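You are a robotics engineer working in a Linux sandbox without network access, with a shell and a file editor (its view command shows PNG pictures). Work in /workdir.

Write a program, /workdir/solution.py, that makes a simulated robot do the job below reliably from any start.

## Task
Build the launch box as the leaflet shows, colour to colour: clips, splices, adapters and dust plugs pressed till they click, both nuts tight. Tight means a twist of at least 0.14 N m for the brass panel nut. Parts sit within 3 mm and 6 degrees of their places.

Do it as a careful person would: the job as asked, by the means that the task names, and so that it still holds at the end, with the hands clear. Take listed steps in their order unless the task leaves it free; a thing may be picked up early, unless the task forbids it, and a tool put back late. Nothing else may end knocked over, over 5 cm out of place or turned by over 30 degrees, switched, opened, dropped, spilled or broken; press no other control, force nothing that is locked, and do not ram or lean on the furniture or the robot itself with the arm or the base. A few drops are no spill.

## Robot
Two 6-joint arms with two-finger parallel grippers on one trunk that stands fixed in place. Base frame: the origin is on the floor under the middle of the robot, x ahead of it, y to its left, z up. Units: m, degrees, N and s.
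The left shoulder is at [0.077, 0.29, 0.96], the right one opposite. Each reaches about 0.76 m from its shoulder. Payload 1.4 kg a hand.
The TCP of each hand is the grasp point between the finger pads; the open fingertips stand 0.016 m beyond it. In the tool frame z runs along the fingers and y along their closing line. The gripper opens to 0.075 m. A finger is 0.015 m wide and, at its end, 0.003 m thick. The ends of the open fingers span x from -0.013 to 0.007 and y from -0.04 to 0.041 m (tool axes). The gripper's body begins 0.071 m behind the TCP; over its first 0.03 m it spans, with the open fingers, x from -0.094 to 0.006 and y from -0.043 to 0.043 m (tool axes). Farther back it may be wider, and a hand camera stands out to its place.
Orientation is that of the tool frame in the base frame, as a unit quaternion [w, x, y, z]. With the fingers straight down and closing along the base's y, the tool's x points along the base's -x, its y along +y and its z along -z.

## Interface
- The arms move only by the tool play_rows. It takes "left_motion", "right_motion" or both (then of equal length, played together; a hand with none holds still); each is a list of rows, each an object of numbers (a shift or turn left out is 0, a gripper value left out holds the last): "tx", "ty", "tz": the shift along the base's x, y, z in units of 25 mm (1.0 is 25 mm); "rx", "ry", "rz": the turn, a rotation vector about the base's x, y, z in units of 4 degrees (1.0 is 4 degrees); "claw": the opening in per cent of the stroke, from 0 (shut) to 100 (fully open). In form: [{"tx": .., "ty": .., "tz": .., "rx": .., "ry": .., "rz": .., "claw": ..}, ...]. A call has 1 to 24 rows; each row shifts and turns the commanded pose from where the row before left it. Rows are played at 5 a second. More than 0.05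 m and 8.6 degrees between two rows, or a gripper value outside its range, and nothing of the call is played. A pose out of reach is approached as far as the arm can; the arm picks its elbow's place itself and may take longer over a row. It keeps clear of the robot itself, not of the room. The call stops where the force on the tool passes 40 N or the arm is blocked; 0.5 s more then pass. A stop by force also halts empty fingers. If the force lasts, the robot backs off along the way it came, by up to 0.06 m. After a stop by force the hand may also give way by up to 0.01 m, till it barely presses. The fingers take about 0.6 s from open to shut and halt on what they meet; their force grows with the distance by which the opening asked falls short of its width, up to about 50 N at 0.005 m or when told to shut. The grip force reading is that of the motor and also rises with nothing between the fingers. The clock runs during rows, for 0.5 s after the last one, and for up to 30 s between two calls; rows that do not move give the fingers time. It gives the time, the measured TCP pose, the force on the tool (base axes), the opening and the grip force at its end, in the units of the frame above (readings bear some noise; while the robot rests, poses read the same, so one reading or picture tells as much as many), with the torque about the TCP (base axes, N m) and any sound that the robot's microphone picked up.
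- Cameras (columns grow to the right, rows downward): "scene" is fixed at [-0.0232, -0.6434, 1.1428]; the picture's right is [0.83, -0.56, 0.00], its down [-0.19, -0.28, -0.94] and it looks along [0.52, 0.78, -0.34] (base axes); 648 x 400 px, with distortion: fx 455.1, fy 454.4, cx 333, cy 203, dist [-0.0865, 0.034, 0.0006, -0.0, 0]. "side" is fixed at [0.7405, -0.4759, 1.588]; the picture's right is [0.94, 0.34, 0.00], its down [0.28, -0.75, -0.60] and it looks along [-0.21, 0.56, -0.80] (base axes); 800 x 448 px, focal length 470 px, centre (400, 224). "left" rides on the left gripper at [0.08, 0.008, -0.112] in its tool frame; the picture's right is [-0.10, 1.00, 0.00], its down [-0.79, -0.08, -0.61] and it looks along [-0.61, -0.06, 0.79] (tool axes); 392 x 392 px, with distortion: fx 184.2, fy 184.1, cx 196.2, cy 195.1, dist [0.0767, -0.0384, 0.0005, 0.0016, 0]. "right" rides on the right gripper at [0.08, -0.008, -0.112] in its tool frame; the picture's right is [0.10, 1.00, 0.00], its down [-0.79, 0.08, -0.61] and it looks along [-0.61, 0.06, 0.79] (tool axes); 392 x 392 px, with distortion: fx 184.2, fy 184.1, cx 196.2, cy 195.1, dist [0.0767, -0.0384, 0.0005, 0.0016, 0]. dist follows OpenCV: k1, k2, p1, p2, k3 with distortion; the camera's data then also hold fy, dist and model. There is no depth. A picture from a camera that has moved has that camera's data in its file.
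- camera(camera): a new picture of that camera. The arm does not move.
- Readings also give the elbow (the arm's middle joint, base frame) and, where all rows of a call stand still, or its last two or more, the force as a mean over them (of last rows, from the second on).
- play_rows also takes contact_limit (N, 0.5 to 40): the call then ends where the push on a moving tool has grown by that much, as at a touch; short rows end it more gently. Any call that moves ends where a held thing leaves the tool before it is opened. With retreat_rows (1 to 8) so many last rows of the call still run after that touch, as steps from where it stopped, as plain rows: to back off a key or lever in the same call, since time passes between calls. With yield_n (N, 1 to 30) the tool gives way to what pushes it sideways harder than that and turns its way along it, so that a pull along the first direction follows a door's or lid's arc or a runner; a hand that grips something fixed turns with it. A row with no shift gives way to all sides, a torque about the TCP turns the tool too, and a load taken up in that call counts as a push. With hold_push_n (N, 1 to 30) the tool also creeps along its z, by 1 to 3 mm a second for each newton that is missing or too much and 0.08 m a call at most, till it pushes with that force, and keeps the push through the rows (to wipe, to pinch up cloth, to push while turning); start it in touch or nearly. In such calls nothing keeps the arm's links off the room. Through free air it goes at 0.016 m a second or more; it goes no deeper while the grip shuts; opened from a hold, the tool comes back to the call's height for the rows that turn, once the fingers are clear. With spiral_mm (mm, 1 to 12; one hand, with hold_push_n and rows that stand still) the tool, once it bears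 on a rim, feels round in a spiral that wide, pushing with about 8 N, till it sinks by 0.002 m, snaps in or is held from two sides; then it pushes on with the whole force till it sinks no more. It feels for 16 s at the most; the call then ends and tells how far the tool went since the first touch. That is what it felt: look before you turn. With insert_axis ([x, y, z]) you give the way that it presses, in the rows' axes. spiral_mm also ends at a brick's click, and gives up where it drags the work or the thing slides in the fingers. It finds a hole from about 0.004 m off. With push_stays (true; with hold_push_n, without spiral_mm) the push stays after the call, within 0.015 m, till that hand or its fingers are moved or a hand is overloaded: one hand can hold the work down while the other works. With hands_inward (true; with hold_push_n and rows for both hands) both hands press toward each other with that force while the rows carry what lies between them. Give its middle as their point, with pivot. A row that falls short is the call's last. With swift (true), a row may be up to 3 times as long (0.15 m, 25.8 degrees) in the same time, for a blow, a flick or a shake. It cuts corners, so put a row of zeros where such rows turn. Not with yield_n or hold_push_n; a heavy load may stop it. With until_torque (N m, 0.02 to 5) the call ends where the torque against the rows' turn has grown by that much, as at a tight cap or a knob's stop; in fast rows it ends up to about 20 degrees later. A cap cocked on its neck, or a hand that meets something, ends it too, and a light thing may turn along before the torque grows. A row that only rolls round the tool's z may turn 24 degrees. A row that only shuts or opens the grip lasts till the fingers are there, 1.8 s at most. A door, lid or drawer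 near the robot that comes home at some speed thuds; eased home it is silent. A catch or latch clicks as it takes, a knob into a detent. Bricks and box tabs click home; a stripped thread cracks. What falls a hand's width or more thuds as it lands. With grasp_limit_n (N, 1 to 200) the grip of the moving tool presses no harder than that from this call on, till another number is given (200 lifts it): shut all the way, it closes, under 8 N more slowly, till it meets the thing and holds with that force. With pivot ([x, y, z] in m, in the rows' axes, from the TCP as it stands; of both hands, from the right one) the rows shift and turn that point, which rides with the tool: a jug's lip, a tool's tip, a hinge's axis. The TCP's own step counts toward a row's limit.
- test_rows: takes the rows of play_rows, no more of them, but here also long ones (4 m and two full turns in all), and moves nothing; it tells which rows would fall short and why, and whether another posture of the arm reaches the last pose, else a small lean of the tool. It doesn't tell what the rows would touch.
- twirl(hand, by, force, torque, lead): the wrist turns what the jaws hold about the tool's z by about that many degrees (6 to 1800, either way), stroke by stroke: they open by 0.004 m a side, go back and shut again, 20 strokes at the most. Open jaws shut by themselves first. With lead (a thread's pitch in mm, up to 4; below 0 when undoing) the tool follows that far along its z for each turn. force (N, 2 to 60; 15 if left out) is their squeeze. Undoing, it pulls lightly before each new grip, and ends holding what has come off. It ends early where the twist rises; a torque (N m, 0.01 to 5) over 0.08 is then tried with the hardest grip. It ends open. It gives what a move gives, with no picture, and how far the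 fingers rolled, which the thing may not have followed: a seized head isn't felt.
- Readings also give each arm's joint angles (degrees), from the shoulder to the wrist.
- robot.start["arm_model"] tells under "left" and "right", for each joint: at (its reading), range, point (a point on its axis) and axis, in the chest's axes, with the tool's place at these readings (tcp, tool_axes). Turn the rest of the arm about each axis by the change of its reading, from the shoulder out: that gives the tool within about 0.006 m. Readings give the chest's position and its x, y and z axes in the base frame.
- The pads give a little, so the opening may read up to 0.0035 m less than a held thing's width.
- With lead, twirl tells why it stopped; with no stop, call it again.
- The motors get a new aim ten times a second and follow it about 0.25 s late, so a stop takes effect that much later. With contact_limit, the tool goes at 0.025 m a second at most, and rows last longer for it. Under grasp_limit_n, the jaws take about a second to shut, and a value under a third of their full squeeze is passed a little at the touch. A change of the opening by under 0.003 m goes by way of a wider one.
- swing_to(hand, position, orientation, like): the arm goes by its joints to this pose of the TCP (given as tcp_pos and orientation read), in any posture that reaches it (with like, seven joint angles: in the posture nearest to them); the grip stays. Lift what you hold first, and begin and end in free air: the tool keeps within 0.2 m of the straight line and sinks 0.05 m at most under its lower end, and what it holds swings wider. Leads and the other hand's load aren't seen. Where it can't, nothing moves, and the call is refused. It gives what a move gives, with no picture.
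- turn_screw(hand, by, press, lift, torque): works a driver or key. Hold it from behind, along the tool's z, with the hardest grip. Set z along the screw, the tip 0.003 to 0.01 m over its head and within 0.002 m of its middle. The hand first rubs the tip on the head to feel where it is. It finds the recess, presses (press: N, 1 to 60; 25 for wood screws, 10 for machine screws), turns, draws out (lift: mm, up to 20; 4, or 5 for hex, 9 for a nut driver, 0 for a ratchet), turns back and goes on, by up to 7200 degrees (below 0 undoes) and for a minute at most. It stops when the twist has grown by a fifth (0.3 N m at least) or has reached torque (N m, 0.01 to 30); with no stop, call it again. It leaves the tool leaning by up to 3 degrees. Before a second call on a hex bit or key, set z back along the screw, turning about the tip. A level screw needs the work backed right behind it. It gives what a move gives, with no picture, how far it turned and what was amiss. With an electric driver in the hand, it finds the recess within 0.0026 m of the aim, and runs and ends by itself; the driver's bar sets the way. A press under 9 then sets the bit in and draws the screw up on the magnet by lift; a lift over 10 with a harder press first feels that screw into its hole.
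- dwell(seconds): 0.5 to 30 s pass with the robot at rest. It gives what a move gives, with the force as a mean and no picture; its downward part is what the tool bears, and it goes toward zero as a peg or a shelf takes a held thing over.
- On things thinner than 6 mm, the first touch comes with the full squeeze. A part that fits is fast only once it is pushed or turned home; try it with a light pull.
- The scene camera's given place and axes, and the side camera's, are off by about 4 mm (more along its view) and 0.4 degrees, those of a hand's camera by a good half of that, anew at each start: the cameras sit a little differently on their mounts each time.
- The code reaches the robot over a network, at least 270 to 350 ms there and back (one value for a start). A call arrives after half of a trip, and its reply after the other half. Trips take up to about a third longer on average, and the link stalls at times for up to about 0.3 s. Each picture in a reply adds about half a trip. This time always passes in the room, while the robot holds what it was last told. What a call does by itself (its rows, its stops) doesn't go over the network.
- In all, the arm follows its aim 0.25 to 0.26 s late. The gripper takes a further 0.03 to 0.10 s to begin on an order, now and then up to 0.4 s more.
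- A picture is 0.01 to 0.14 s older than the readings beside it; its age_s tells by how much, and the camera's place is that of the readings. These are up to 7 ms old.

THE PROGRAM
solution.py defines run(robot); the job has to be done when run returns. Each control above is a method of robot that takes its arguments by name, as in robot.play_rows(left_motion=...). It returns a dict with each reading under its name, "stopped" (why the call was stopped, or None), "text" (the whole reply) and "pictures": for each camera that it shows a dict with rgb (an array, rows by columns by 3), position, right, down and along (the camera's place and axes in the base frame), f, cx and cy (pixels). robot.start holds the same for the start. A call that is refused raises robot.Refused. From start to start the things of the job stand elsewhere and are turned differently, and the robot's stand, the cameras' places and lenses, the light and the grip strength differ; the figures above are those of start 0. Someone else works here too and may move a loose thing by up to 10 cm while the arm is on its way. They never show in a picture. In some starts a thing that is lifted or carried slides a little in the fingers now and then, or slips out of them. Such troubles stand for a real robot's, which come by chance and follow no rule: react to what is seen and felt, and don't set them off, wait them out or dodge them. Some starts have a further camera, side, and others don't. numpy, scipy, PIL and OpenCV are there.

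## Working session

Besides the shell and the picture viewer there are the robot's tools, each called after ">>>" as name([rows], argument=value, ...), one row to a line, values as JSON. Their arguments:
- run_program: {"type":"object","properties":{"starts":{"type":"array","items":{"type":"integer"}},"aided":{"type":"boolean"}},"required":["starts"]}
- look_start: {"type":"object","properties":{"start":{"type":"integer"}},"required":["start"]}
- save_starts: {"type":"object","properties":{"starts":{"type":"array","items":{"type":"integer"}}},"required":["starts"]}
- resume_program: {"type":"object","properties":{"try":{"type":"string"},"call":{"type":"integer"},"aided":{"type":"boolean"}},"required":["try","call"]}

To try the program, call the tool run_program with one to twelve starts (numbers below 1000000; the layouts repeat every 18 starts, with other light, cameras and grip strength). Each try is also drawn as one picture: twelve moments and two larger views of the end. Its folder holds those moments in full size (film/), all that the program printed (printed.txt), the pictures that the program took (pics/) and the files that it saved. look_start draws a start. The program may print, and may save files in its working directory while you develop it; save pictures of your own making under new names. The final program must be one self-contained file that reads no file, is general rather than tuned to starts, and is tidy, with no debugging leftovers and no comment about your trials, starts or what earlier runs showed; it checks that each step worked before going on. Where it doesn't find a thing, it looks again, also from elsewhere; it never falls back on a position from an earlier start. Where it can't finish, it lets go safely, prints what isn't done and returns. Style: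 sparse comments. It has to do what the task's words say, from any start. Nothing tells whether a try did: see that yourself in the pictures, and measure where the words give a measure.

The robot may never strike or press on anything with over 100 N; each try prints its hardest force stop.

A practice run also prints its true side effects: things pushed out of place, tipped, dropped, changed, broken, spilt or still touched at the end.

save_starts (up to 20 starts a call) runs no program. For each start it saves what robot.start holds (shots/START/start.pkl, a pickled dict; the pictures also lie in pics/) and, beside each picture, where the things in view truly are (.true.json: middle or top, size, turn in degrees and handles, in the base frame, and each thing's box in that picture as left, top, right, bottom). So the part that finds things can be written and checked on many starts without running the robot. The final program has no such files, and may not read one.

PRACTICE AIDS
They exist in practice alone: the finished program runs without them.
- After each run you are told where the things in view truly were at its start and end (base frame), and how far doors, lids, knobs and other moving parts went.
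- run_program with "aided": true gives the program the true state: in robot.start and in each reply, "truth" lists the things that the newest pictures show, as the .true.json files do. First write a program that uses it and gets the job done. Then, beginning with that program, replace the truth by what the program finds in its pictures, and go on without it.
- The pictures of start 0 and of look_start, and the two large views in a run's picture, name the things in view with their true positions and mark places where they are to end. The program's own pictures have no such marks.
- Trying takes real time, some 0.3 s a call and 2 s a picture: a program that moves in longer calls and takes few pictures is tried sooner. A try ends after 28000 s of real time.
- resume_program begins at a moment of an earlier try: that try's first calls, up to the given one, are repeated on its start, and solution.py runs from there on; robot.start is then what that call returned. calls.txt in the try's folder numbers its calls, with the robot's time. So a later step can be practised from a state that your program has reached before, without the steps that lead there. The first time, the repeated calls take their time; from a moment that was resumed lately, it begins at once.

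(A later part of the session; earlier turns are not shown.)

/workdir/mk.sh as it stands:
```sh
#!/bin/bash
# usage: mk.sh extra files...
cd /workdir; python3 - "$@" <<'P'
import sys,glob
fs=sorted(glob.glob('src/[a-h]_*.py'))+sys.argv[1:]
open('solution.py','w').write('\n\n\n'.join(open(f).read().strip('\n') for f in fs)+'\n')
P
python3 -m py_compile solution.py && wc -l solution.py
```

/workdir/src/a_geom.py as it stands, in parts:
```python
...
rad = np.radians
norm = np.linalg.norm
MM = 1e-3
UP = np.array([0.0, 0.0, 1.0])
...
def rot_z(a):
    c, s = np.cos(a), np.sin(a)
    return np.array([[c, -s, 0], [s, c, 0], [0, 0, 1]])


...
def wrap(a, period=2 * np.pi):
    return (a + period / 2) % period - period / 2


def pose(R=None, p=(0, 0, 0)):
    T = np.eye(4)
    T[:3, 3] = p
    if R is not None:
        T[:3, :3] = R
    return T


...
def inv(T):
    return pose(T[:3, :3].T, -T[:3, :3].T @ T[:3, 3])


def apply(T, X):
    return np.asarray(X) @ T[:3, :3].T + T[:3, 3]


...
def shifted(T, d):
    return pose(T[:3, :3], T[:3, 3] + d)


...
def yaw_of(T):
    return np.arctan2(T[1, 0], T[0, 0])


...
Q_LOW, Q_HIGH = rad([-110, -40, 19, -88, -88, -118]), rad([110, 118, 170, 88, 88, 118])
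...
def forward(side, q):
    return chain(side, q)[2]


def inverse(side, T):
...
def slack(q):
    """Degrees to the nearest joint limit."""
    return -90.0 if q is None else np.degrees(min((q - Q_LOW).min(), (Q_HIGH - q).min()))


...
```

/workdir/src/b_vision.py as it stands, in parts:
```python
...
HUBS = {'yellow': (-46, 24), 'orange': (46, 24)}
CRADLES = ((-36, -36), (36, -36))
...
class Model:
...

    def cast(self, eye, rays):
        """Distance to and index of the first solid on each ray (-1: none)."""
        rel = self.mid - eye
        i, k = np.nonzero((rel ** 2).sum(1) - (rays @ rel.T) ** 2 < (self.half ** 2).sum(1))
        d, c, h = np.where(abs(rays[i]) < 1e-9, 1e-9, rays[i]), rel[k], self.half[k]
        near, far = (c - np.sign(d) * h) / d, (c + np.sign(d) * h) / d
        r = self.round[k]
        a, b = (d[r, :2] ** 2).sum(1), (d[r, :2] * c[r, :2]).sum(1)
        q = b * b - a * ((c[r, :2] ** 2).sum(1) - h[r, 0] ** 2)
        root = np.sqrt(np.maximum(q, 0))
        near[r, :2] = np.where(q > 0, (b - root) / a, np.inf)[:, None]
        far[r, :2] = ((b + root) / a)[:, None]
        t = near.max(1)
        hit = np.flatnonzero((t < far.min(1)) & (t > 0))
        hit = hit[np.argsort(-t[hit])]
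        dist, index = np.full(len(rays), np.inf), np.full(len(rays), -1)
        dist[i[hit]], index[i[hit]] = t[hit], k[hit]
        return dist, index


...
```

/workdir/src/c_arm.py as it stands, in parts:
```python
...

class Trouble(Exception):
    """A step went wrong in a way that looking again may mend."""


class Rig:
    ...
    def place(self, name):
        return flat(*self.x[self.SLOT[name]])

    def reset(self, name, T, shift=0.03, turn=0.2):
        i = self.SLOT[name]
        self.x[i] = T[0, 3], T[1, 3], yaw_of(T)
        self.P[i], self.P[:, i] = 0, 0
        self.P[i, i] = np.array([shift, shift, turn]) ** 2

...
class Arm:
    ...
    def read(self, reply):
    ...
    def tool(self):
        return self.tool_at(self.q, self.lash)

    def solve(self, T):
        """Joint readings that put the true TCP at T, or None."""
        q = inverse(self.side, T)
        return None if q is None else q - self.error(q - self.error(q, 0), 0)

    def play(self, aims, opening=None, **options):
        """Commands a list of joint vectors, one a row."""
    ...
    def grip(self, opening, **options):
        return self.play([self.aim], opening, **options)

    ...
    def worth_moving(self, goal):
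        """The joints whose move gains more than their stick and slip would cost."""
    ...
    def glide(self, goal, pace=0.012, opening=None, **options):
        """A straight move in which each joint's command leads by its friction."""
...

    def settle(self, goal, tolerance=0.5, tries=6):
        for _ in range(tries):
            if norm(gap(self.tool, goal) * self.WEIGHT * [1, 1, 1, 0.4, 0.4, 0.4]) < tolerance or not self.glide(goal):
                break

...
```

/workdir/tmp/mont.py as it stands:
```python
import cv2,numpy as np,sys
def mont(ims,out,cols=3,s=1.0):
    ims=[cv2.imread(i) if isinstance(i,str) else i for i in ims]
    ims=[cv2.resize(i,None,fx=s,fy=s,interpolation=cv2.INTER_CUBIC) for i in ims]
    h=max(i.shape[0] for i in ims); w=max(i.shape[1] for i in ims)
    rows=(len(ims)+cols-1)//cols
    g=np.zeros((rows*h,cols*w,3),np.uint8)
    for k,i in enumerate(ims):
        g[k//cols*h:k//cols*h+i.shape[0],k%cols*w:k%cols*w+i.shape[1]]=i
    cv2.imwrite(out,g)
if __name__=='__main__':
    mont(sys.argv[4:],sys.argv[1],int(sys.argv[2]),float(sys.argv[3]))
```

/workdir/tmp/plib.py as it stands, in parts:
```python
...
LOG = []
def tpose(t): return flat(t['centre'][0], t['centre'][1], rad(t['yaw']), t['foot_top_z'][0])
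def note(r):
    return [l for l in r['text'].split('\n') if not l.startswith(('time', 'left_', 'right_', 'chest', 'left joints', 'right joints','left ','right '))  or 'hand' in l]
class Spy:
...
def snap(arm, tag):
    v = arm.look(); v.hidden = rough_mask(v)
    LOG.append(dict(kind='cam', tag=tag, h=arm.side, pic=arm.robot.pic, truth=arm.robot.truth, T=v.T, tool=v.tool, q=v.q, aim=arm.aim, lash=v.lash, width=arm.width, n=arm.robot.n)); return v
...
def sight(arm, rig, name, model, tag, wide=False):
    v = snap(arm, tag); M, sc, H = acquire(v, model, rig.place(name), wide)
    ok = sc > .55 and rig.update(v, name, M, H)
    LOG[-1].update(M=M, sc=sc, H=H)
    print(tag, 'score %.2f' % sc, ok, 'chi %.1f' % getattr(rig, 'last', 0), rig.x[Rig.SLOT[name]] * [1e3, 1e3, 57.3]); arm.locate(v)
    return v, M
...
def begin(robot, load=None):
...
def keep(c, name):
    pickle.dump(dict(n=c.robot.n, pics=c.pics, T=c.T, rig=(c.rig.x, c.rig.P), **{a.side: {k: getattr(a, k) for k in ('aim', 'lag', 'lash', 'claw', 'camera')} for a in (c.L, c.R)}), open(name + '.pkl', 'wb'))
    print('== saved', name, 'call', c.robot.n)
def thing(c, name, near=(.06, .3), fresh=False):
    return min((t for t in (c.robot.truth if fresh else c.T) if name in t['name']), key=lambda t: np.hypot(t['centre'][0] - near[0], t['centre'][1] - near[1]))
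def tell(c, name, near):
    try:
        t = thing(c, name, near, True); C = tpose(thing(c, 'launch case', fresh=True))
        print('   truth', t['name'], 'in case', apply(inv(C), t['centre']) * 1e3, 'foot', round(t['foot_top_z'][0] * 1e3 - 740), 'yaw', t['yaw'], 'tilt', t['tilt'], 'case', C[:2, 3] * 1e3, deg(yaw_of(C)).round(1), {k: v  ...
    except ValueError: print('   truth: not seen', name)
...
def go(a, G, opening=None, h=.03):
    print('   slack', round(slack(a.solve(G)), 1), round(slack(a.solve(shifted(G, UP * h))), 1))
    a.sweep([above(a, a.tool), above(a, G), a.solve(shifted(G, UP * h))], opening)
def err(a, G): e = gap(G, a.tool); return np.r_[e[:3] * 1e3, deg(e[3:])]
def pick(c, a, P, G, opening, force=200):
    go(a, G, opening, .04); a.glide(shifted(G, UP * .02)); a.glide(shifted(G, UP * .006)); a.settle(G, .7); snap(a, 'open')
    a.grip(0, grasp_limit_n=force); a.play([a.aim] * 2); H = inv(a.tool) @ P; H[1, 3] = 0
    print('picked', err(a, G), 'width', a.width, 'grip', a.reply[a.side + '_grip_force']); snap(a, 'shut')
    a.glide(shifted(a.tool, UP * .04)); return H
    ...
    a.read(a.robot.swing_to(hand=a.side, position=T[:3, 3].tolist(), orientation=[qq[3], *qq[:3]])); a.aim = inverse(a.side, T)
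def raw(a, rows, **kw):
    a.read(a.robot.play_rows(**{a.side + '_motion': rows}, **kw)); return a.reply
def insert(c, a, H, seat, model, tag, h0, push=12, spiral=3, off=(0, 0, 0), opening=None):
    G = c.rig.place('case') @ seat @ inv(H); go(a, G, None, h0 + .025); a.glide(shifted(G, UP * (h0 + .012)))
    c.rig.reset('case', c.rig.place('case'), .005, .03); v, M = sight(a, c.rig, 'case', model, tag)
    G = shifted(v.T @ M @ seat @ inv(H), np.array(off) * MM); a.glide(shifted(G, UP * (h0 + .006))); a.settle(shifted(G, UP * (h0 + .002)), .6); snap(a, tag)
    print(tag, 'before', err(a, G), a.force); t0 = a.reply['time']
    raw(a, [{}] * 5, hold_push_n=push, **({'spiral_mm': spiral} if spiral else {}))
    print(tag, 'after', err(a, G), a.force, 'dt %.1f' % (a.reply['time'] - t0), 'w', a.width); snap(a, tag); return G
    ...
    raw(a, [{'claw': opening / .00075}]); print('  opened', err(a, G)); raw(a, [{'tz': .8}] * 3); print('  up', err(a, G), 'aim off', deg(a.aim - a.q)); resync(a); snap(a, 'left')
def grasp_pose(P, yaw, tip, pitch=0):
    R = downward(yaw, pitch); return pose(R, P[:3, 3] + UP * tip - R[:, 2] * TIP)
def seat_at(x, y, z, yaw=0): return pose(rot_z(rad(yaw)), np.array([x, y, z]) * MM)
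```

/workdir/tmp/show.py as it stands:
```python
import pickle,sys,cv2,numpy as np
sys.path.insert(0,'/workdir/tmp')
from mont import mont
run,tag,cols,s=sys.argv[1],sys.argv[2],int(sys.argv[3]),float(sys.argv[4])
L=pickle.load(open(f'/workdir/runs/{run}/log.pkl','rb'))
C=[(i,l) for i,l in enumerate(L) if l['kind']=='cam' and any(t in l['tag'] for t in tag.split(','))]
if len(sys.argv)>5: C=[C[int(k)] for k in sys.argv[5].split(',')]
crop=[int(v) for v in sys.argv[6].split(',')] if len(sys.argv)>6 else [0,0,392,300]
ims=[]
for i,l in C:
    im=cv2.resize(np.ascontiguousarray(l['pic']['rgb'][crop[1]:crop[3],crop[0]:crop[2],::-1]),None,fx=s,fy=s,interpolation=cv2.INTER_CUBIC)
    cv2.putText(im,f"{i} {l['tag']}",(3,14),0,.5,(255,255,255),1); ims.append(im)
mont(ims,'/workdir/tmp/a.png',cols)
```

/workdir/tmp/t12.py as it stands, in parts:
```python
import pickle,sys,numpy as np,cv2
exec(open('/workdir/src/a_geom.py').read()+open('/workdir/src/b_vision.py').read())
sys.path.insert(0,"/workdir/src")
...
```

>>> resume_program(try="runs/007_start15", call=21, aided=true)

```text
start 15: the program ran to its end; ended at 180 s after 92 calls; force stops 0; side effects: none; picture: runs/008_start15/film.png
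truly, at the start (base frame, m): launch case middle [0.505, 0.21, 0.769], turned -90.0 degrees; yellow launch spool middle [0.364, 0.502, 0.753], turned 94.0 degrees; orange launch spool middle [0.427, 0.421, 0.753], turned -104.0 degrees; port panel middle [0.583, 0.519, 0.754], turned 86.0 degrees; hub clip middle [0.612, 0.353, 0.746], turned 66.0 degrees; hub clip middle [0.628, 0.209, 0.746], turned 122.0 degrees; mechanical splice middle [0.319, 0.253, 0.743], turned -99.0 degrees; mechanical splice middle [0.402, 0.301, 0.743], turned 118.0 degrees; brass panel nut middle [0.663, -0.111, 0.749], turned 24.0 degrees; brass panel nut middle [0.611, 0.102, 0.749], turned -66.0 degrees; blue panel adapter middle [0.394, -0.157, 0.753], turned -127.0 degrees; blue dust plug middle [0.618, 0.295, 0.75], turned 28.0 degrees; green panel adapter middle [0.37, 0.232, 0.753], turned -18.0 degrees; green dust plug middle [0.372, -0.055, 0.75], turned 126.0 degrees; beige panel adapter middle [0.5, -0.031, 0.759], turned 1.0 degrees; beige dust plug middle [0.567, 0.368, 0.75], turned -141.0 degrees
truly, at the end (base frame, m): launch case middle [0.505, 0.21, 0.769], turned -90.0 degrees; yellow launch spool middle [0.364, 0.502, 0.753], turned 94.0 degrees; orange launch spool middle [0.369, 0.415, 0.753], turned -107.0 degrees; port panel middle [0.583, 0.519, 0.754], turned 86.0 degrees; hub clip middle [0.612, 0.353, 0.746], turned 66.0 degrees; hub clip middle [0.628, 0.209, 0.746], turned 122.0 degrees; mechanical splice middle [0.319, 0.253, 0.743], turned -99.0 degrees; mechanical splice middle [0.402, 0.301, 0.743], turned 118.0 degrees; brass panel nut middle [0.663, -0.111, 0.749], turned 24.0 degrees; brass panel nut middle [0.611, 0.102, 0.749], turned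 -66.0 degrees; blue dust plug middle [0.618, 0.295, 0.75], turned 28.0 degrees; green panel adapter middle [0.37, 0.232, 0.753], turned -18.0 degrees; green dust plug middle [0.372, -0.055, 0.75], turned 126.0 degrees; beige panel adapter middle [0.5, -0.031, 0.759], turned 1.0 degrees; beige dust plug middle [0.567, 0.368, 0.75], turned -141.0 degrees; teal panel adapter middle [0.381, -0.107, 0.753], turned -39.0 degrees
54  0.14  0.54 -0.13] F [-3.5 -1.1  1. ] aim-q [ 0.06  0.46 -0.08  0.14  0.08  0.22] t 134.0
  ! 93 play_rows None ['the left tool went since the first touch: [0.0001, 0.0002, 0.0]']
spiral         pos [-1.84  0.36 -2.88 -0.11  1.03 -0.94] F [-1.5 -2.5 11.9] aim-q [-0.12 -0.64  0.09  0.49 -0.06 -0.64] t 152.1
still          pos [-1.82  0.37 -2.98 -0.13  1.13 -0.94] F [-2.5 -0.7 11.2] aim-q [-0.1  -0.74  0.21  0.35 -0.04 -0.61] t 153.4
up 30          pos [-6.66 -0.64  5.35 -0.34  2.22 -0.76] F [ 0.1 -0.3 -3.3] aim-q [-0.13  0.53  0.37 -2.23  0.06 -0.41] t 154.7
down 15        pos [-0.19  0.74 -0.27 -0.11  0.72 -0.71] F [-1.9 -0.6  2. ] aim-q [-0.19 -0.27  0.31  0.23 -0.12 -0.48] t 156.0
up 15          pos [-5.95 -0.38  5.34 -0.34  1.92 -0.71] F [ 1.2 -1.3 -1.9] aim-q [-0.18  0.65  0.24 -1.88 -0.   -0.46] t 157.2
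resync         pos [-5.51 -0.29  5.33 -0.32  1.84 -0.71] F [-0.3 -0.1  0.1] aim-q [ 0.1  -0.09  0.04  0.05  0.   -0.01] t 158.4
+--+++         pos [-0.93  6.89 16.03 -1.68  0.94 -0.56] F [-0.5 -0.7 -3.1] aim-q [ 0.28 -0.89 -0.44  0.08  0.43  0.4 ] t 159.5
-++---         pos [ 5.88 -1.6   9.94  1.83 -0.37 -0.36] F [0.2 0.9 2.5] aim-q [-0.35  0.83  0.35 -0.41 -0.34 -0.31] t 160.5
   slack 54.8 49.8
F start        pos [ 0.28  0.09  3.42  0.52  0.52 -0.04] F [ 3.5  0.2 -2.9] aim-q [ 0.12 -0.91  0.12 -0.69 -0.28  0.22] t 166.6
stays          pos [ 9.35  2.2  -3.11  0.94 -1.57  0.03] F [-5.6 -3.8 13.7] aim-q [ 0.06 -1.84  0.07  2.38 -0.29  0.25] t 169.0
still          pos [ 9.54  2.34 -3.26  0.89 -1.13  0.04] F [-4.1 -1.3 14.5] aim-q [ 0.11 -2.24  0.67  1.73 -0.21  0.3 ] t 170.4
dwell          pos [ 9.54  2.34 -3.26  0.89 -1.13  0.04] F [-3.3 -2.  14.6] aim-q [ 0.11 -2.24  0.67  1.73 -0.21  0.3 ] t 172.2
up 30          pos [ 6.24  1.68 -0.31  0.71 -0.25  0.04] F [ 4.6  1.1 -2.9] aim-q [ 0.08 -1.86  0.85  0.34 -0.3   0.29] t 173.6
down 15        pos [ 7.22  1.87 -2.28  0.8  -0.68  0.04] F [-0.5 -1.7  5.8] aim-q [ 0.08 -2.07  0.56  1.2  -0.24  0.28] t 174.8
up 15          pos [ 5.28  1.57 -0.81  0.71 -0.25  0.05] F [ 3.   0.2 -1.9] aim-q [ 0.05 -1.78  0.55  0.56 -0.3   0.26] t 176.2
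resync         pos [ 5.17  1.48 -1.11  0.72 -0.29  0.13] F [ 0.2  0.2 -0.1] aim-q [ 0.12 -0.04 -0.09  0.12  0.01  0.12] t 177.2
+--+++         pos [11.12  8.46  9.69 -0.59 -1.2   0.21] F [-0.5 -0.3 -4.3] aim-q [ 0.41 -1.02 -0.29  0.    0.51  0.56] t 178.3
-++---         pos [19.76 -0.45  3.26  2.85 -3.16  0.17] F [0.  0.8 2.9] aim-q [-0.19  0.75  0.28  0.17 -0.3  -0.44] t 179.4
```

```bash
cd /workdir; grep -v "slack\|+--\|-++\|down 15\|up 15" runs/008_start15/printed.txt | head -40 | cut -c1-150
```

```text
A start        pos [-0.57 -0.2  13.5   0.49  0.04 -0.02] F [-1.4 -1.   1.7] aim-q [0.21 0.58 0.06 0.49 0.27 0.4 ] t 46.0
push 3         pos [-0.99 -0.18  5.76  0.37  0.34 -0.04] F [ 1.2 -0.6  2.7] aim-q [ 0.04 -0.78 -0.    1.55  0.22  0.35] t 47.5
push 5         pos [-0.78 -0.1  -2.66  0.4   0.31 -0.02] F [-1.1 -0.8  7.5] aim-q [ 0.11 -2.1  -0.26  3.16  0.33  0.42] t 49.3
push 10        pos [-0.79 -0.07 -2.96  0.4   0.31 -0.06] F [-2.4 -1.5  9.8] aim-q [ 0.13 -2.15 -0.28  3.22  0.33  0.32] t 52.3
still          pos [-0.77 -0.08 -2.94  0.38  0.32 -0.12] F [-2.7 -0.7 10.1] aim-q [ 0.07 -2.16 -0.25  3.19  0.22  0.27] t 53.6
up 30          pos [-6.88 -1.32  9.21  0.12  1.58 -0.12] F [ 3.4  0.8 -3.3] aim-q [ 0.12 -0.21 -0.12 -0.18  0.21  0.33] t 54.9
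resync         pos [-7.43 -1.47  7.18  0.08  1.71 -0.11] F [0.2 0.  0.3] aim-q [ 0.03 -0.06 -0.09  0.26 -0.02  0.15] t 58.7
B start        pos [-0.07 -0.27 15.42  0.37  0.03 -0.13] F [-2.1 -1.   2. ] aim-q [ 0.11  0.63  0.19 -0.54  0.2   0.16] t 68.8
push 3         pos [ 2.15  0.22 -1.78  0.38 -0.12 -0.15] F [2.3 0.3 2.9] aim-q [ 0.05 -2.25  0.01  2.64  0.18  0.1 ] t 70.3
push 5         pos [ 2.39  0.27 -3.67  0.32  0.19 -0.15] F [-4.1 -1.3 15.1] aim-q [ 0.1  -2.84  0.4   2.49  0.24  0.15] t 72.2
push 10        pos [ 2.39  0.27 -3.98  0.32  0.19 -0.15] F [-4.7 -1.4 16.7] aim-q [ 0.1  -2.88  0.39  2.54  0.24  0.15] t 75.1
still          pos [ 2.39  0.27 -3.98  0.32  0.19 -0.15] F [-4.7 -1.9 16.5] aim-q [ 0.1  -2.88  0.39  2.54  0.24  0.15] t 76.3
up 30          pos [ 1.58  0.28 -1.21  0.24  0.5  -0.15] F [ 3.9  0.1 -1.7] aim-q [ 0.01 -2.49  0.63  1.67  0.17  0.07] t 77.6
resync         pos [ 1.92  0.27 -1.42  0.26  0.32 -0.1 ] F [-1.2 -0.9  0.8] aim-q [ 0.04 -0.09  0.03  0.05  0.    0.04] t 81.3
C start        pos [ 0.13 -0.38 14.31  0.49  0.04 -0.05] F [-1.5 -1.6  2.6] aim-q [0.17 0.67 0.11 0.31 0.32 0.3 ] t 89.8
  ! 60 play_rows stopped in row 6 (left hand): the force on the tool changed by as much as was asked; the commanded pose now lies on the row's line, a
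contact        pos [ 0.11 -0.39 -1.54  0.44  0.32 -0.04] F [ 0.1 -0.4  1. ] aim-q [ 0.19 -1.99 -0.17  2.89  0.38  0.33] t 91.9
still          pos [ 0.2  -0.37 -1.64  0.44  0.32 -0.04] F [-0.9 -0.8  0.7] aim-q [ 0.19 -2.02 -0.14  2.9   0.38  0.33] t 93.2
up 30          pos [-4.68 -1.34 21.79  0.27  1.19 -0.04] F [-0.8 -0.2 -2.6] aim-q [ 0.17  1.72  0.42 -2.2   0.4   0.31] t 94.5
resync         pos [-4.74 -1.37 21.6   0.25  1.29  0.  ] F [ 1.8 -0.1  0.7] aim-q [ 0.11  0.1  -0.03  0.18  0.08  0.11] t 98.1
D start        pos [ 0.25 -0.43  2.52  0.25  0.41 -0.03] F [ 2.4  0.1 -2. ] aim-q [ 0.06 -0.91  0.11 -0.39  0.14  0.17] t 106.2
over 3         pos [ 1.89  0.06  2.26  0.32  0.01 -0.04] F [ 2.3 -1.1 -1.4] aim-q [ 0.04 -0.97  0.12  0.01  0.2   0.14] t 107.7
over 6         pos [ 4.52  0.58  1.79  0.44 -0.56 -0.04] F [ 1.2 -0.2  0.9] aim-q [ 0.08 -1.04  0.18  0.6   0.21  0.18] t 109.2
over 9         pos [ 6.46  0.97  0.65  0.56 -1.19 -0.04] F [ 1.6 -1.5  1.2] aim-q [ 0.1  -0.99 -0.04  1.48  0.21  0.19] t 110.8
over 12        pos [ 6.94  1.06 -0.64  0.6  -1.34 -0.03] F [ 0.4 -0.7  1.8] aim-q [ 0.07 -1.19 -0.13  1.88  0.19  0.16] t 112.3
over 15        pos [ 7.06  1.09 -1.85  0.6  -1.35 -0.03] F [-0.4 -0.7  4.3] aim-q [ 0.06 -1.4  -0.14  2.1   0.19  0.15] t 113.7
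over 18        pos [ 7.07  1.09 -2.06  0.6  -1.35 -0.03] F [-1.1 -1.8  6.8] aim-q [ 0.06 -1.43 -0.15  2.14  0.19  0.15] t 115.2
back           pos [ 0.85 -0.19  0.27  0.27  0.28  0.01] F [ 2.9  0.3 -3.5] aim-q [ 0.14 -1.27  0.07  0.13  0.24  0.25] t 116.3
up 30          pos [-0.96 -0.55 31.09  0.26  0.35  0.01] F [ 0.2 -0.4 -2.8] aim-q [ 0.11  3.55  1.04 -5.65  0.24  0.22] t 117.5
resync         pos [-1.44 -0.6  30.    0.26  0.42  0.01] F [ 1.8  0.4 -0.2] aim-q [ 0.07 -0.04 -0.05  0.11  0.12  0.07] t 121.2
E start        pos [-0.86  0.03  2.54  0.14  0.54 -0.13] F [-3.5 -1.1  1. ] aim-q [ 0.06  0.46 -0.08  0.14  0.08  0.22] t 134.0
  ! 93 play_rows None ['the left tool went since the first touch: [0.0001, 0.0002, 0.0]']
spiral         pos [-1.84  0.36 -2.88 -0.11  1.03 -0.94] F [-1.5 -2.5 11.9] aim-q [-0.12 -0.64  0.09  0.49 -0.06 -0.64] t 152.1
still          pos [-1.82  0.37 -2.98 -0.13  1.13 -0.94] F [-2.5 -0.7 11.2] aim-q [-0.1  -0.74  0.21  0.35 -0.04 -0.61] t 153.4
up 30          pos [-6.66 -0.64  5.35 -0.34  2.22 -0.76] F [ 0.1 -0.3 -3.3] aim-q [-0.13  0.53  0.37 -2.23  0.06 -0.41] t 154.7
resync         pos [-5.51 -0.29  5.33 -0.32  1.84 -0.71] F [-0.3 -0.1  0.1] aim-q [ 0.1  -0.09  0.04  0.05  0.   -0.01] t 158.4
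F start        pos [ 0.28  0.09  3.42  0.52  0.52 -0.04] F [ 3.5  0.2 -2.9] aim-q [ 0.12 -0.91  0.12 -0.69 -0.28  0.22] t 166.6
stays          pos [ 9.35  2.2  -3.11  0.94 -1.57  0.03] F [-5.6 -3.8 13.7] aim-q [ 0.06 -1.84  0.07  2.38 -0.29  0.25] t 169.0
still          pos [ 9.54  2.34 -3.26  0.89 -1.13  0.04] F [-4.1 -1.3 14.5] aim-q [ 0.11 -2.24  0.67  1.73 -0.21  0.3 ] t 170.4
dwell          pos [ 9.54  2.34 -3.26  0.89 -1.13  0.04] F [-3.3 -2.  14.6] aim-q [ 0.11 -2.24  0.67  1.73 -0.21  0.3 ] t 172.2
```

```bash
cd /workdir; grep -h "stopped in row" runs/008_start15/printed.txt | cut -c1-420
python3 - <<'E'
s=open('src/b_vision.py').read()
s=s.replace('''    def cast(self, eye, rays):''','''    def distance(self, X):
        """Signed distance of the nearest point to the nearest solid."""
        d = abs(X[:, None] - self.mid) - self.half
        d[:, self.round, :2] = (norm(X[:, None, :2] - self.mid[self.round, :2], axis=2)
                                - self.half[self.round, 0])[..., None] * [1, 0] - [0, 1]
        return (norm(np.maximum(d, 0), axis=2) + np.minimum(d.max(2), 0)).min(initial=1.0)

    def cast(self, eye, rays):''')
open('src/b_vision.py','w').write(s)
s=open('src/c_arm.py').read()
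s=s.replace('''class Trouble''','''# Along a finger in the tool's frame: z, the x of its flared edge, its thickness (mm).
FINGER = np.array([(15.5, -5, 2), (0, -19, 4.5), (-20, -37, 11), (-40, -57, 21), (-50, -72, 27), (-58, -96, 33)])


def finger_points(width):
    out = []
    for z in np.r_[15.5:-1:-3.1, -4:-60:-6]:
        back, thick = (np.interp(-z, -FINGER[:, 0], FINGER[:, i]) for i in (1, 2))
        out += [(x, y, z) for x in np.linspace(back, 6, 4 + int(-back / 9)) for y in (0, thick)]
    one = np.array(out) * MM + [0, width / 2, 0]
    return np.r_[one, one * [1, -1, 1]]


def body_points():
    body = itertools.product(np.linspace(-96, 8, 7), np.linspace(-52, 52, 7), (-60, -95))
    camera = itertools.product((30, 60, 80, 100), (-24, 0, 24), (-97, -125))
    wrist = itertools.product((-80, -8), (-36, 0, 36), (-130, -170))
    return np.array([*body, *camera, *wrist]) * MM


BODY = body_points()


class Trouble''')
s=s.replace('''    def settle(self''','''    def sync(self):
        """Takes up the present pose as the command, after the robot has moved its aim by itself."""
        T = forward(self.side, np.clip(self.q, Q_LOW + rad(0.5), Q_HIGH - rad(0.5)))
        *xyz, w = Rotation.from_matrix(T[:3, :3]).as_quat().tolist()
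        self.read(self.robot.swing_to(hand=self.side, position=T[:3, 3].tolist(), orientation=[w, *xyz]))
        self.aim = inverse(self.side, T)

    def descend(self, goal, heights):
        """Steps down onto goal, mending the sideways error on the way; the shoulder never reverses."""
        for h in heights:
            h = min(h, self.tool[2, 3] - goal[2, 3] - 0.5 * MM)
            self.glide(shifted(goal, UP * h), 0.006)

    def settle(self''')
open('src/c_arm.py','w').write(s)
s=open('tmp/plib.py').read()
a=s.index('def pick('); b=s.index('def raw(')
s=s[:a]+'''def pick(c, a, name, near, yaw, tip, opening, force=200, pitch=0):
    P = tpose(thing(c, name, near))
    for k in range(2):
        G = grasp_pose(P, yaw(P), tip, pitch)
        if k == 0 or norm(P[:3, 3] - P0[:3, 3]) > .005: go(a, G, opening, .04); snap(a, 'hover')
        P0, P = P, tpose(thing(c, name, P[:2, 3], True))
    G = grasp_pose(P, yaw(P), tip, pitch)
    steps(a, G, (.025, .014, .007, .003, 0)); snap(a, 'open')
    a.grip(0, grasp_limit_n=force); a.play([a.aim] * 2); H = inv(a.tool) @ P; H[1, 3] = 0
    print('picked', name, err(a, G), 'width', a.width, 'grip', a.reply[a.side + '_grip_force']); snap(a, 'shut')
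    a.glide(shifted(a.tool, UP * .04)); return H
def steps(a, G, hs):
    o = []
    for h in hs:
        f = a.worth_moving(shifted(G, UP * min(h, a.tool[2, 3] - G[2, 3] - .0005))); a.descend(G, [h]); e = err(a, G); o.append(''.join(str(j + 1) for j in range(6) if f[j]) + '(%.1f %.1f %.1f|%.1f)' % (e[0], e[1], e[2] - h * 1e3, norm(e[3:])))
    print('   ', *o)
def resync(a): a.sync()
'''+s[b:]
a=s.index('def insert('); b=s.index('def grasp_pose(')
s=s[:a]+'''def best_yaw(c, a, H, seat, model, turns, width):
    out = []
    for t in turns:
        S = seat @ pose(rot_z(rad(t))); G = c.rig.place('case') @ S @ inv(H)
        sl = min(slack(a.solve(G)), slack(a.solve(shifted(G, UP * .05)))); cl = model.distance(apply(S @ inv(H), np.r_[finger_points(width), BODY]))
        out.append((min(sl, 8) + min(cl * 1e3, 8) * 2 - 100 * (sl < 2), t, sl, cl * 1e3))
    print('   yaw', np.array(max(out))); return seat @ pose(rot_z(rad(max(out)[1])))
def insert(c, a, H, seat, model, tag, h0, push=12, spiral=3, off=(0, 0, 0), turns=range(0, 360, 10), extra=.008, rows=8):
    seat = best_yaw(c, a, H, seat, model, turns, a.width + extra)
    G = c.rig.place('case') @ seat @ inv(H); go(a, G, None, h0 + .035); a.glide(shifted(G, UP * (h0 + .02)))
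    c.rig.reset('case', c.rig.place('case'), .005, .03); v, M = sight(a, c.rig, 'case', model, tag)
    G = v.T @ M @ seat @ inv(H); steps(a, shifted(G, np.array(off) * MM + UP * h0), (.013, .008, .004, .001)); snap(a, tag)
    print(tag, 'before', err(a, G), a.force); t0 = a.reply['time']
    raw(a, [{}] * rows, hold_push_n=push, **({'spiral_mm': spiral} if spiral else {}))
    print(tag, 'after', err(a, G), a.force, 'dt %.1f' % (a.reply['time'] - t0), 'w', a.width); snap(a, tag); return G
def leave(a, extra, G):
    a.sync(); a.grip(a.width + extra); print('  opened', err(a, G)); a.glide(shifted(a.tool, UP * .045)); snap(a, 'left')
'''+s[b:]
s=s.replace("""if not l.startswith(('time', 'left_', 'right_', 'chest', 'left joints', 'right joints','left ','right '))  or 'hand' in l]""","""if not l.startswith(('time:', 'left_', 'right_', 'chest'))]""")
open('tmp/plib.py','w').write(s)
E
cat > tmp/p4.py <<'E'
def run(robot):
    c = begin(robot, '/workdir/runs/007_start15/cal.pkl'); L, R, rig = c.L, c.R, c.rig
    try:
        for colour in ('yellow', 'orange'):
            H = pick(c, L, colour + ' launch', (0, 0), lambda P: rad(20), .016, .075, 20)
            G = insert(c, L, H, seat_at(*HUBS[colour], 3.3), c.case, 'spool', .025, 6, 0, rows=15)
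            leave(L, .008, G); tell(c, colour + ' launch', G[:2, 3])
        keep(c, 'spools')
        for k, (near, off) in enumerate((((.402, .301), 0), ((.319, .253), 1.5))):
            H = pick(c, L, 'splice', near, lambda P: wrap(yaw_of(P), np.pi), .0035, .02, 30)
            G = insert(c, L, H, seat_at(*CRADLES[k], 14.2), c.case, 'splice', .006, 15, 3 * k, (off, 0, 0), (0, 180))
            leave(L, .008, G); tell(c, 'splice', G[:2, 3])
        keep(c, 'splices')
    finally:
        pickle.dump(LOG, open('log.pkl', 'wb'))
E
./mk.sh tmp/plib.py tmp/p4.py
```

```text
  ! 60 play_rows stopped in row 6 (left hand): the force on the tool changed by as much as was asked; the commanded pose now lies on the row's line, as far along as the tool got ["stopped in row 6 (left hand): the force on the tool changed by as much as was asked; the commanded pose now lies on the row's line, as far along as the tool got"]
927 solution.py
```

>>> resume_program(try="runs/007_start15", call=21, aided=true)

```text
start 15: the program ran to its end; ended at 191 s after 108 calls; force stops 0; side effects: none; picture: runs/009_start15/film.png
truly, at the start (base frame, m): launch case middle [0.505, 0.21, 0.769], turned -90.0 degrees; yellow launch spool middle [0.364, 0.502, 0.753], turned 94.0 degrees; orange launch spool middle [0.427, 0.421, 0.753], turned -104.0 degrees; port panel middle [0.583, 0.519, 0.754], turned 86.0 degrees; hub clip middle [0.612, 0.353, 0.746], turned 66.0 degrees; hub clip middle [0.628, 0.209, 0.746], turned 122.0 degrees; mechanical splice middle [0.319, 0.253, 0.743], turned -99.0 degrees; mechanical splice middle [0.402, 0.301, 0.743], turned 118.0 degrees; brass panel nut middle [0.663, -0.111, 0.749], turned 24.0 degrees; brass panel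 nut middle [0.611, 0.102, 0.749], turned -66.0 degrees; blue panel adapter middle [0.394, -0.157, 0.753], turned -127.0 degrees; blue dust plug middle [0.618, 0.295, 0.75], turned 28.0 degrees; green panel adapter middle [0.37, 0.232, 0.753], turned -18.0 degrees; green dust plug middle [0.372, -0.055, 0.75], turned 126.0 degrees; beige panel adapter middle [0.5, -0.031, 0.759], turned 1.0 degrees; beige dust plug middle [0.567, 0.368, 0.75], turned -141.0 degrees
truly, at the end (base frame, m): launch case middle [0.506, 0.21, 0.769], turned -90.0 degrees; yellow launch spool middle [0.529, 0.256, 0.757], turned -49.0 degrees; orange launch spool middle [0.53, 0.165, 0.757], turned -90.0 degrees; port panel middle [0.583, 0.519, 0.754], turned 86.0 degrees; hub clip middle [0.612, 0.353, 0.746], turned 66.0 degrees; hub clip middle [0.628, 0.209, 0.746], turned 122.0 degrees; mechanical splice middle [0.47, 0.174, 0.76], turned 90.0 degrees; mechanical splice middle [0.402, 0.301, 0.743], turned 118.0 degrees; brass panel nut middle [0.663, -0.111, 0.749], turned 24.0 degrees; brass panel nut middle [0.611, 0.102, 0.749], turned -66.0 degrees; blue panel adapter middle [0.394, -0.157, 0.753], turned -127.0 degrees; blue dust plug middle [0.618, 0.295, 0.75], turned 28.0 degrees; green panel adapter middle [0.37, 0.232, 0.753], turned -18.0 degrees; green dust plug middle [0.372, -0.055, 0.75], turned 126.0 degrees; beige panel adapter middle [0.5, -0.031, 0.759], turned 1.0 degrees; beige dust plug middle [0.567, 0.368, 0.75], turned -141.0 degrees
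 play_rows None ["left joints allow a turn about the tool's z of: [220.0, -30.0]"]
  ! 108 play_rows None ["left joints allow a turn about the tool's z of: [220.0, -30.0]"]
  ! 109 play_rows None ["left joints allow a turn about the tool's z of: [220.0, -30.0]"]
    23456(-3.5 -0.4 -2.1|0.8) 2456(-2.9 0.1 -2.6|1.1) 246(1.5 -0.3 -0.8|0.3) 2456(-1.3 0.4 -1.2|1.0) 245(0.3 -0.4 0.5|0.8)
  ! 111 play_rows None ["left joints allow a turn about the tool's z of: [220.0, -30.0]"]
  ! 112 play_rows None ["left joints allow a turn about the tool's z of: [220.0, -30.0]"]
picked splice [-0.51 -0.98 -0.84 -0.38  1.04 -0.21] width 0.0052 grip 30.1
  ! 114 play_rows None ["left joints allow a turn about the tool's z of: [210.0, -30.0]"]
   yaw [ 15.21 180.    35.75   3.61]
   slack 44.2 37.3
  ! 115 play_rows None ["left joints allow a turn about the tool's z of: [50.0, -190.0]"]
  ! 116 play_rows None ["left joints allow a turn about the tool's z of: [50.0, -190.0]"]
  ! 117 play_rows None ["left joints allow a turn about the tool's z of: [50.0, -190.0]"]
splice score 0.68 True chi 2.0 [502.45 207.79 -89.68]
  ! 119 play_rows None ["left joints allow a turn about the tool's z of: [50.0, -190.0]"]
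  ! 120 play_rows None ["left joints allow a turn about the tool's z of: [50.0, -190.0]"]
  ! 121 play_rows None ["left joints allow a turn about the tool's z of: [50.0, -190.0]"]
  ! 122 play_rows None ["left joints allow a turn about the tool's z of: [50.0, -190.0]"]
    245(-0.6 0.4 -0.3|1.2) 34(-0.6 0.1 -1.5|1.1) 245(-1.5 0.5 -0.7|1.2) 245(-0.5 0.2 -0.7|1.1)
splice before [ 1.    0.18  6.26 -0.94  0.58 -0.12] [-1.9 -0.1  0.6]
  ! 124 play_rows stopped in row 8 (left hand): it sank and bears again, or is held from two sides; the commanded pose is now the measured one ["left joints allow a turn about the tool's z of: [50.0, -190.0]", 'the left tool went since the first touch: [-0.0002, -0.0004, -0.0007]', 'heard: snap', 'stopped in row 8 (left hand): it sank and bears again, or is held from two sides; the commanded pose is now the measured one']
splice after [ 0.34  1.88  2.07  0.12  0.67 -0.26] [-0.2 -0.2  0.4] dt 3.6 w 0.0052
  ! 127 play_rows None ["left joints allow a turn about the tool's z of: [50.0, -190.0]"]
  opened [ 0.44  1.59  2.37  0.13  0.67 -0.26]
  ! 128 play_rows None ["left joints allow a turn about the tool's z of: [50.0, -190.0]"]
   truth mechanical splice in case [ 36. -36.  20.] foot 16 yaw 90.0 tilt 0 case [506. 210.] -90.0 {}
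== saved splices call 129
```

```bash
cd /workdir; sed -i "s/'right_', 'chest'))\]/'right_', 'chest', 'left joints', 'right joints', 'stopped'))]/" tmp/plib.py; grep -v "joints allow.*\"\]$\|slack" runs/009_start15/printed.txt | cut -c1-250 | head -32; python3 tmp/show.py 009_start15 shut,spool,splice,left 5 2.0 0,2,3,4,10,12,13,14,15,17,18,19 100,70,296,240; python3 - <<'E'
import sys; sys.path.insert(0,'/workdir/tmp')
E
```

```text
    2345(-1.1 -1.8 -2.7|0.7) 2456(-1.5 -0.6 -0.9|0.7) 2456(-0.2 -0.6 -0.3|0.8) 245(0.9 1.2 0.1|0.3) 245(0.6 -0.4 -1.1|0.9)
picked yellow launch [-0.13  0.58 -1.9  -0.45  0.56 -0.3 ] width 0.0546 grip 15.9
   yaw [10.84 40.    7.06  1.89]
spool score 0.59 True chi 2.9 [503.08 210.27 -89.68]
    345(-1.3 -1.0 -1.3|1.3) 3456(-0.6 -0.2 -1.6|0.7) 245(0.2 1.1 -0.6|0.3) 2456(0.4 0.5 2.1|0.3)
spool before [ 0.43  0.45 28.15 -0.33 -0.04 -0.05] [-2.7  1.1  2.4]
spool after [ 0.64  0.12 26.78 -0.34 -0.12 -0.02] [-4.2  0.7  7.1] dt 4.5 w 0.0546
  opened [ 0.65  0.8  28.18 -0.09 -0.05  0.04]
   truth yellow launch spool in case [-46.  24.  17.] foot 4 yaw -49.0 tilt 0 case [505. 210.] -90.0 {}
    23456(-1.5 -0.2 -0.6|1.2) 2456(-0.5 0.4 -0.1|1.1) 245(-0.1 0.1 -0.1|0.9) 245(-0.1 0.2 0.3|1.0) 245(-0.6 -1.4 -1.5|1.0)
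picked orange launch [-0.23  0.02 -2.56  0.3   0.82 -0.4 ] width 0.0543 grip 19.6
   yaw [ 8.62  0.   11.03  0.31]
spool score 0.70 True chi 15.6 [503.6  208.8  -89.54]
    3456(2.2 0.3 0.8|0.9) 3456(-0.4 0.9 0.9|0.9) 3456(-0.0 0.4 -4.9|1.0) 6(0.0 0.1 -1.8|1.1)
spool before [ 0.    0.08 24.2  -1.07  0.2   0.01] [ 3.7 -0.6 -1.6]
spool after [ 1.75 -0.62 21.53 -1.22 -0.14  0.16] [ 8.8 -1.7  6.3] dt 4.5 w 0.0543
  opened [-0.43  0.63 25.36 -0.95  0.29  0.06]
   truth orange launch spool in case [45. 24. 17.] foot 4 yaw -90.0 tilt 0 case [505. 210.] -90.0 {}
== saved spools call 75
    2345(-0.4 0.2 -0.6|0.7) 246(-2.4 0.3 3.2|1.0) 24(-2.9 0.3 9.2|1.2) 24(-6.1 0.9 9.4|2.1) 2456(-6.4 0.7 11.5|2.4)
picked splice [-4.68  0.5   4.33  0.77  1.99 -0.05] width 0.0 grip 0.0
   yaw [ 14.03 180.    34.17   3.02]
splice score 0.75 True chi 14.5 [503.17 209.24 -89.63]
    345(-0.4 0.3 -1.0|1.4) 34(-0.2 0.2 -0.7|1.0) 246(-2.3 0.4 -4.1|1.3) 45(0.6 -0.1 -2.0|0.8)
splice before [ 0.56 -0.1   5.02 -0.68  0.39  0.22] [ 0.7 -0.3  0.9]
splice after [  3.34   1.02 -14.23  -0.18  -0.09   0.22] [-4.5  1.5 11.4] dt 3.1 w 0.0
  opened [  3.97   0.87 -12.01  -0.18  -0.09   0.22]
   truth mechanical splice in case [ -91. -103.    3.] foot 0 yaw 118.0 tilt 0 case [505. 210.] -90.0 {}
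    23456(-3.5 -0.4 -2.1|0.8) 2456(-2.9 0.1 -2.6|1.1) 246(1.5 -0.3 -0.8|0.3) 2456(-1.3 0.4 -1.2|1.0) 245(0.3 -0.4 0.5|0.8)
picked splice [-0.51 -0.98 -0.84 -0.38  1.04 -0.21] width 0.0052 grip 30.1
   yaw [ 15.21 180.    35.75   3.61]
splice score 0.68 True chi 2.0 [502.45 207.79 -89.68]
```

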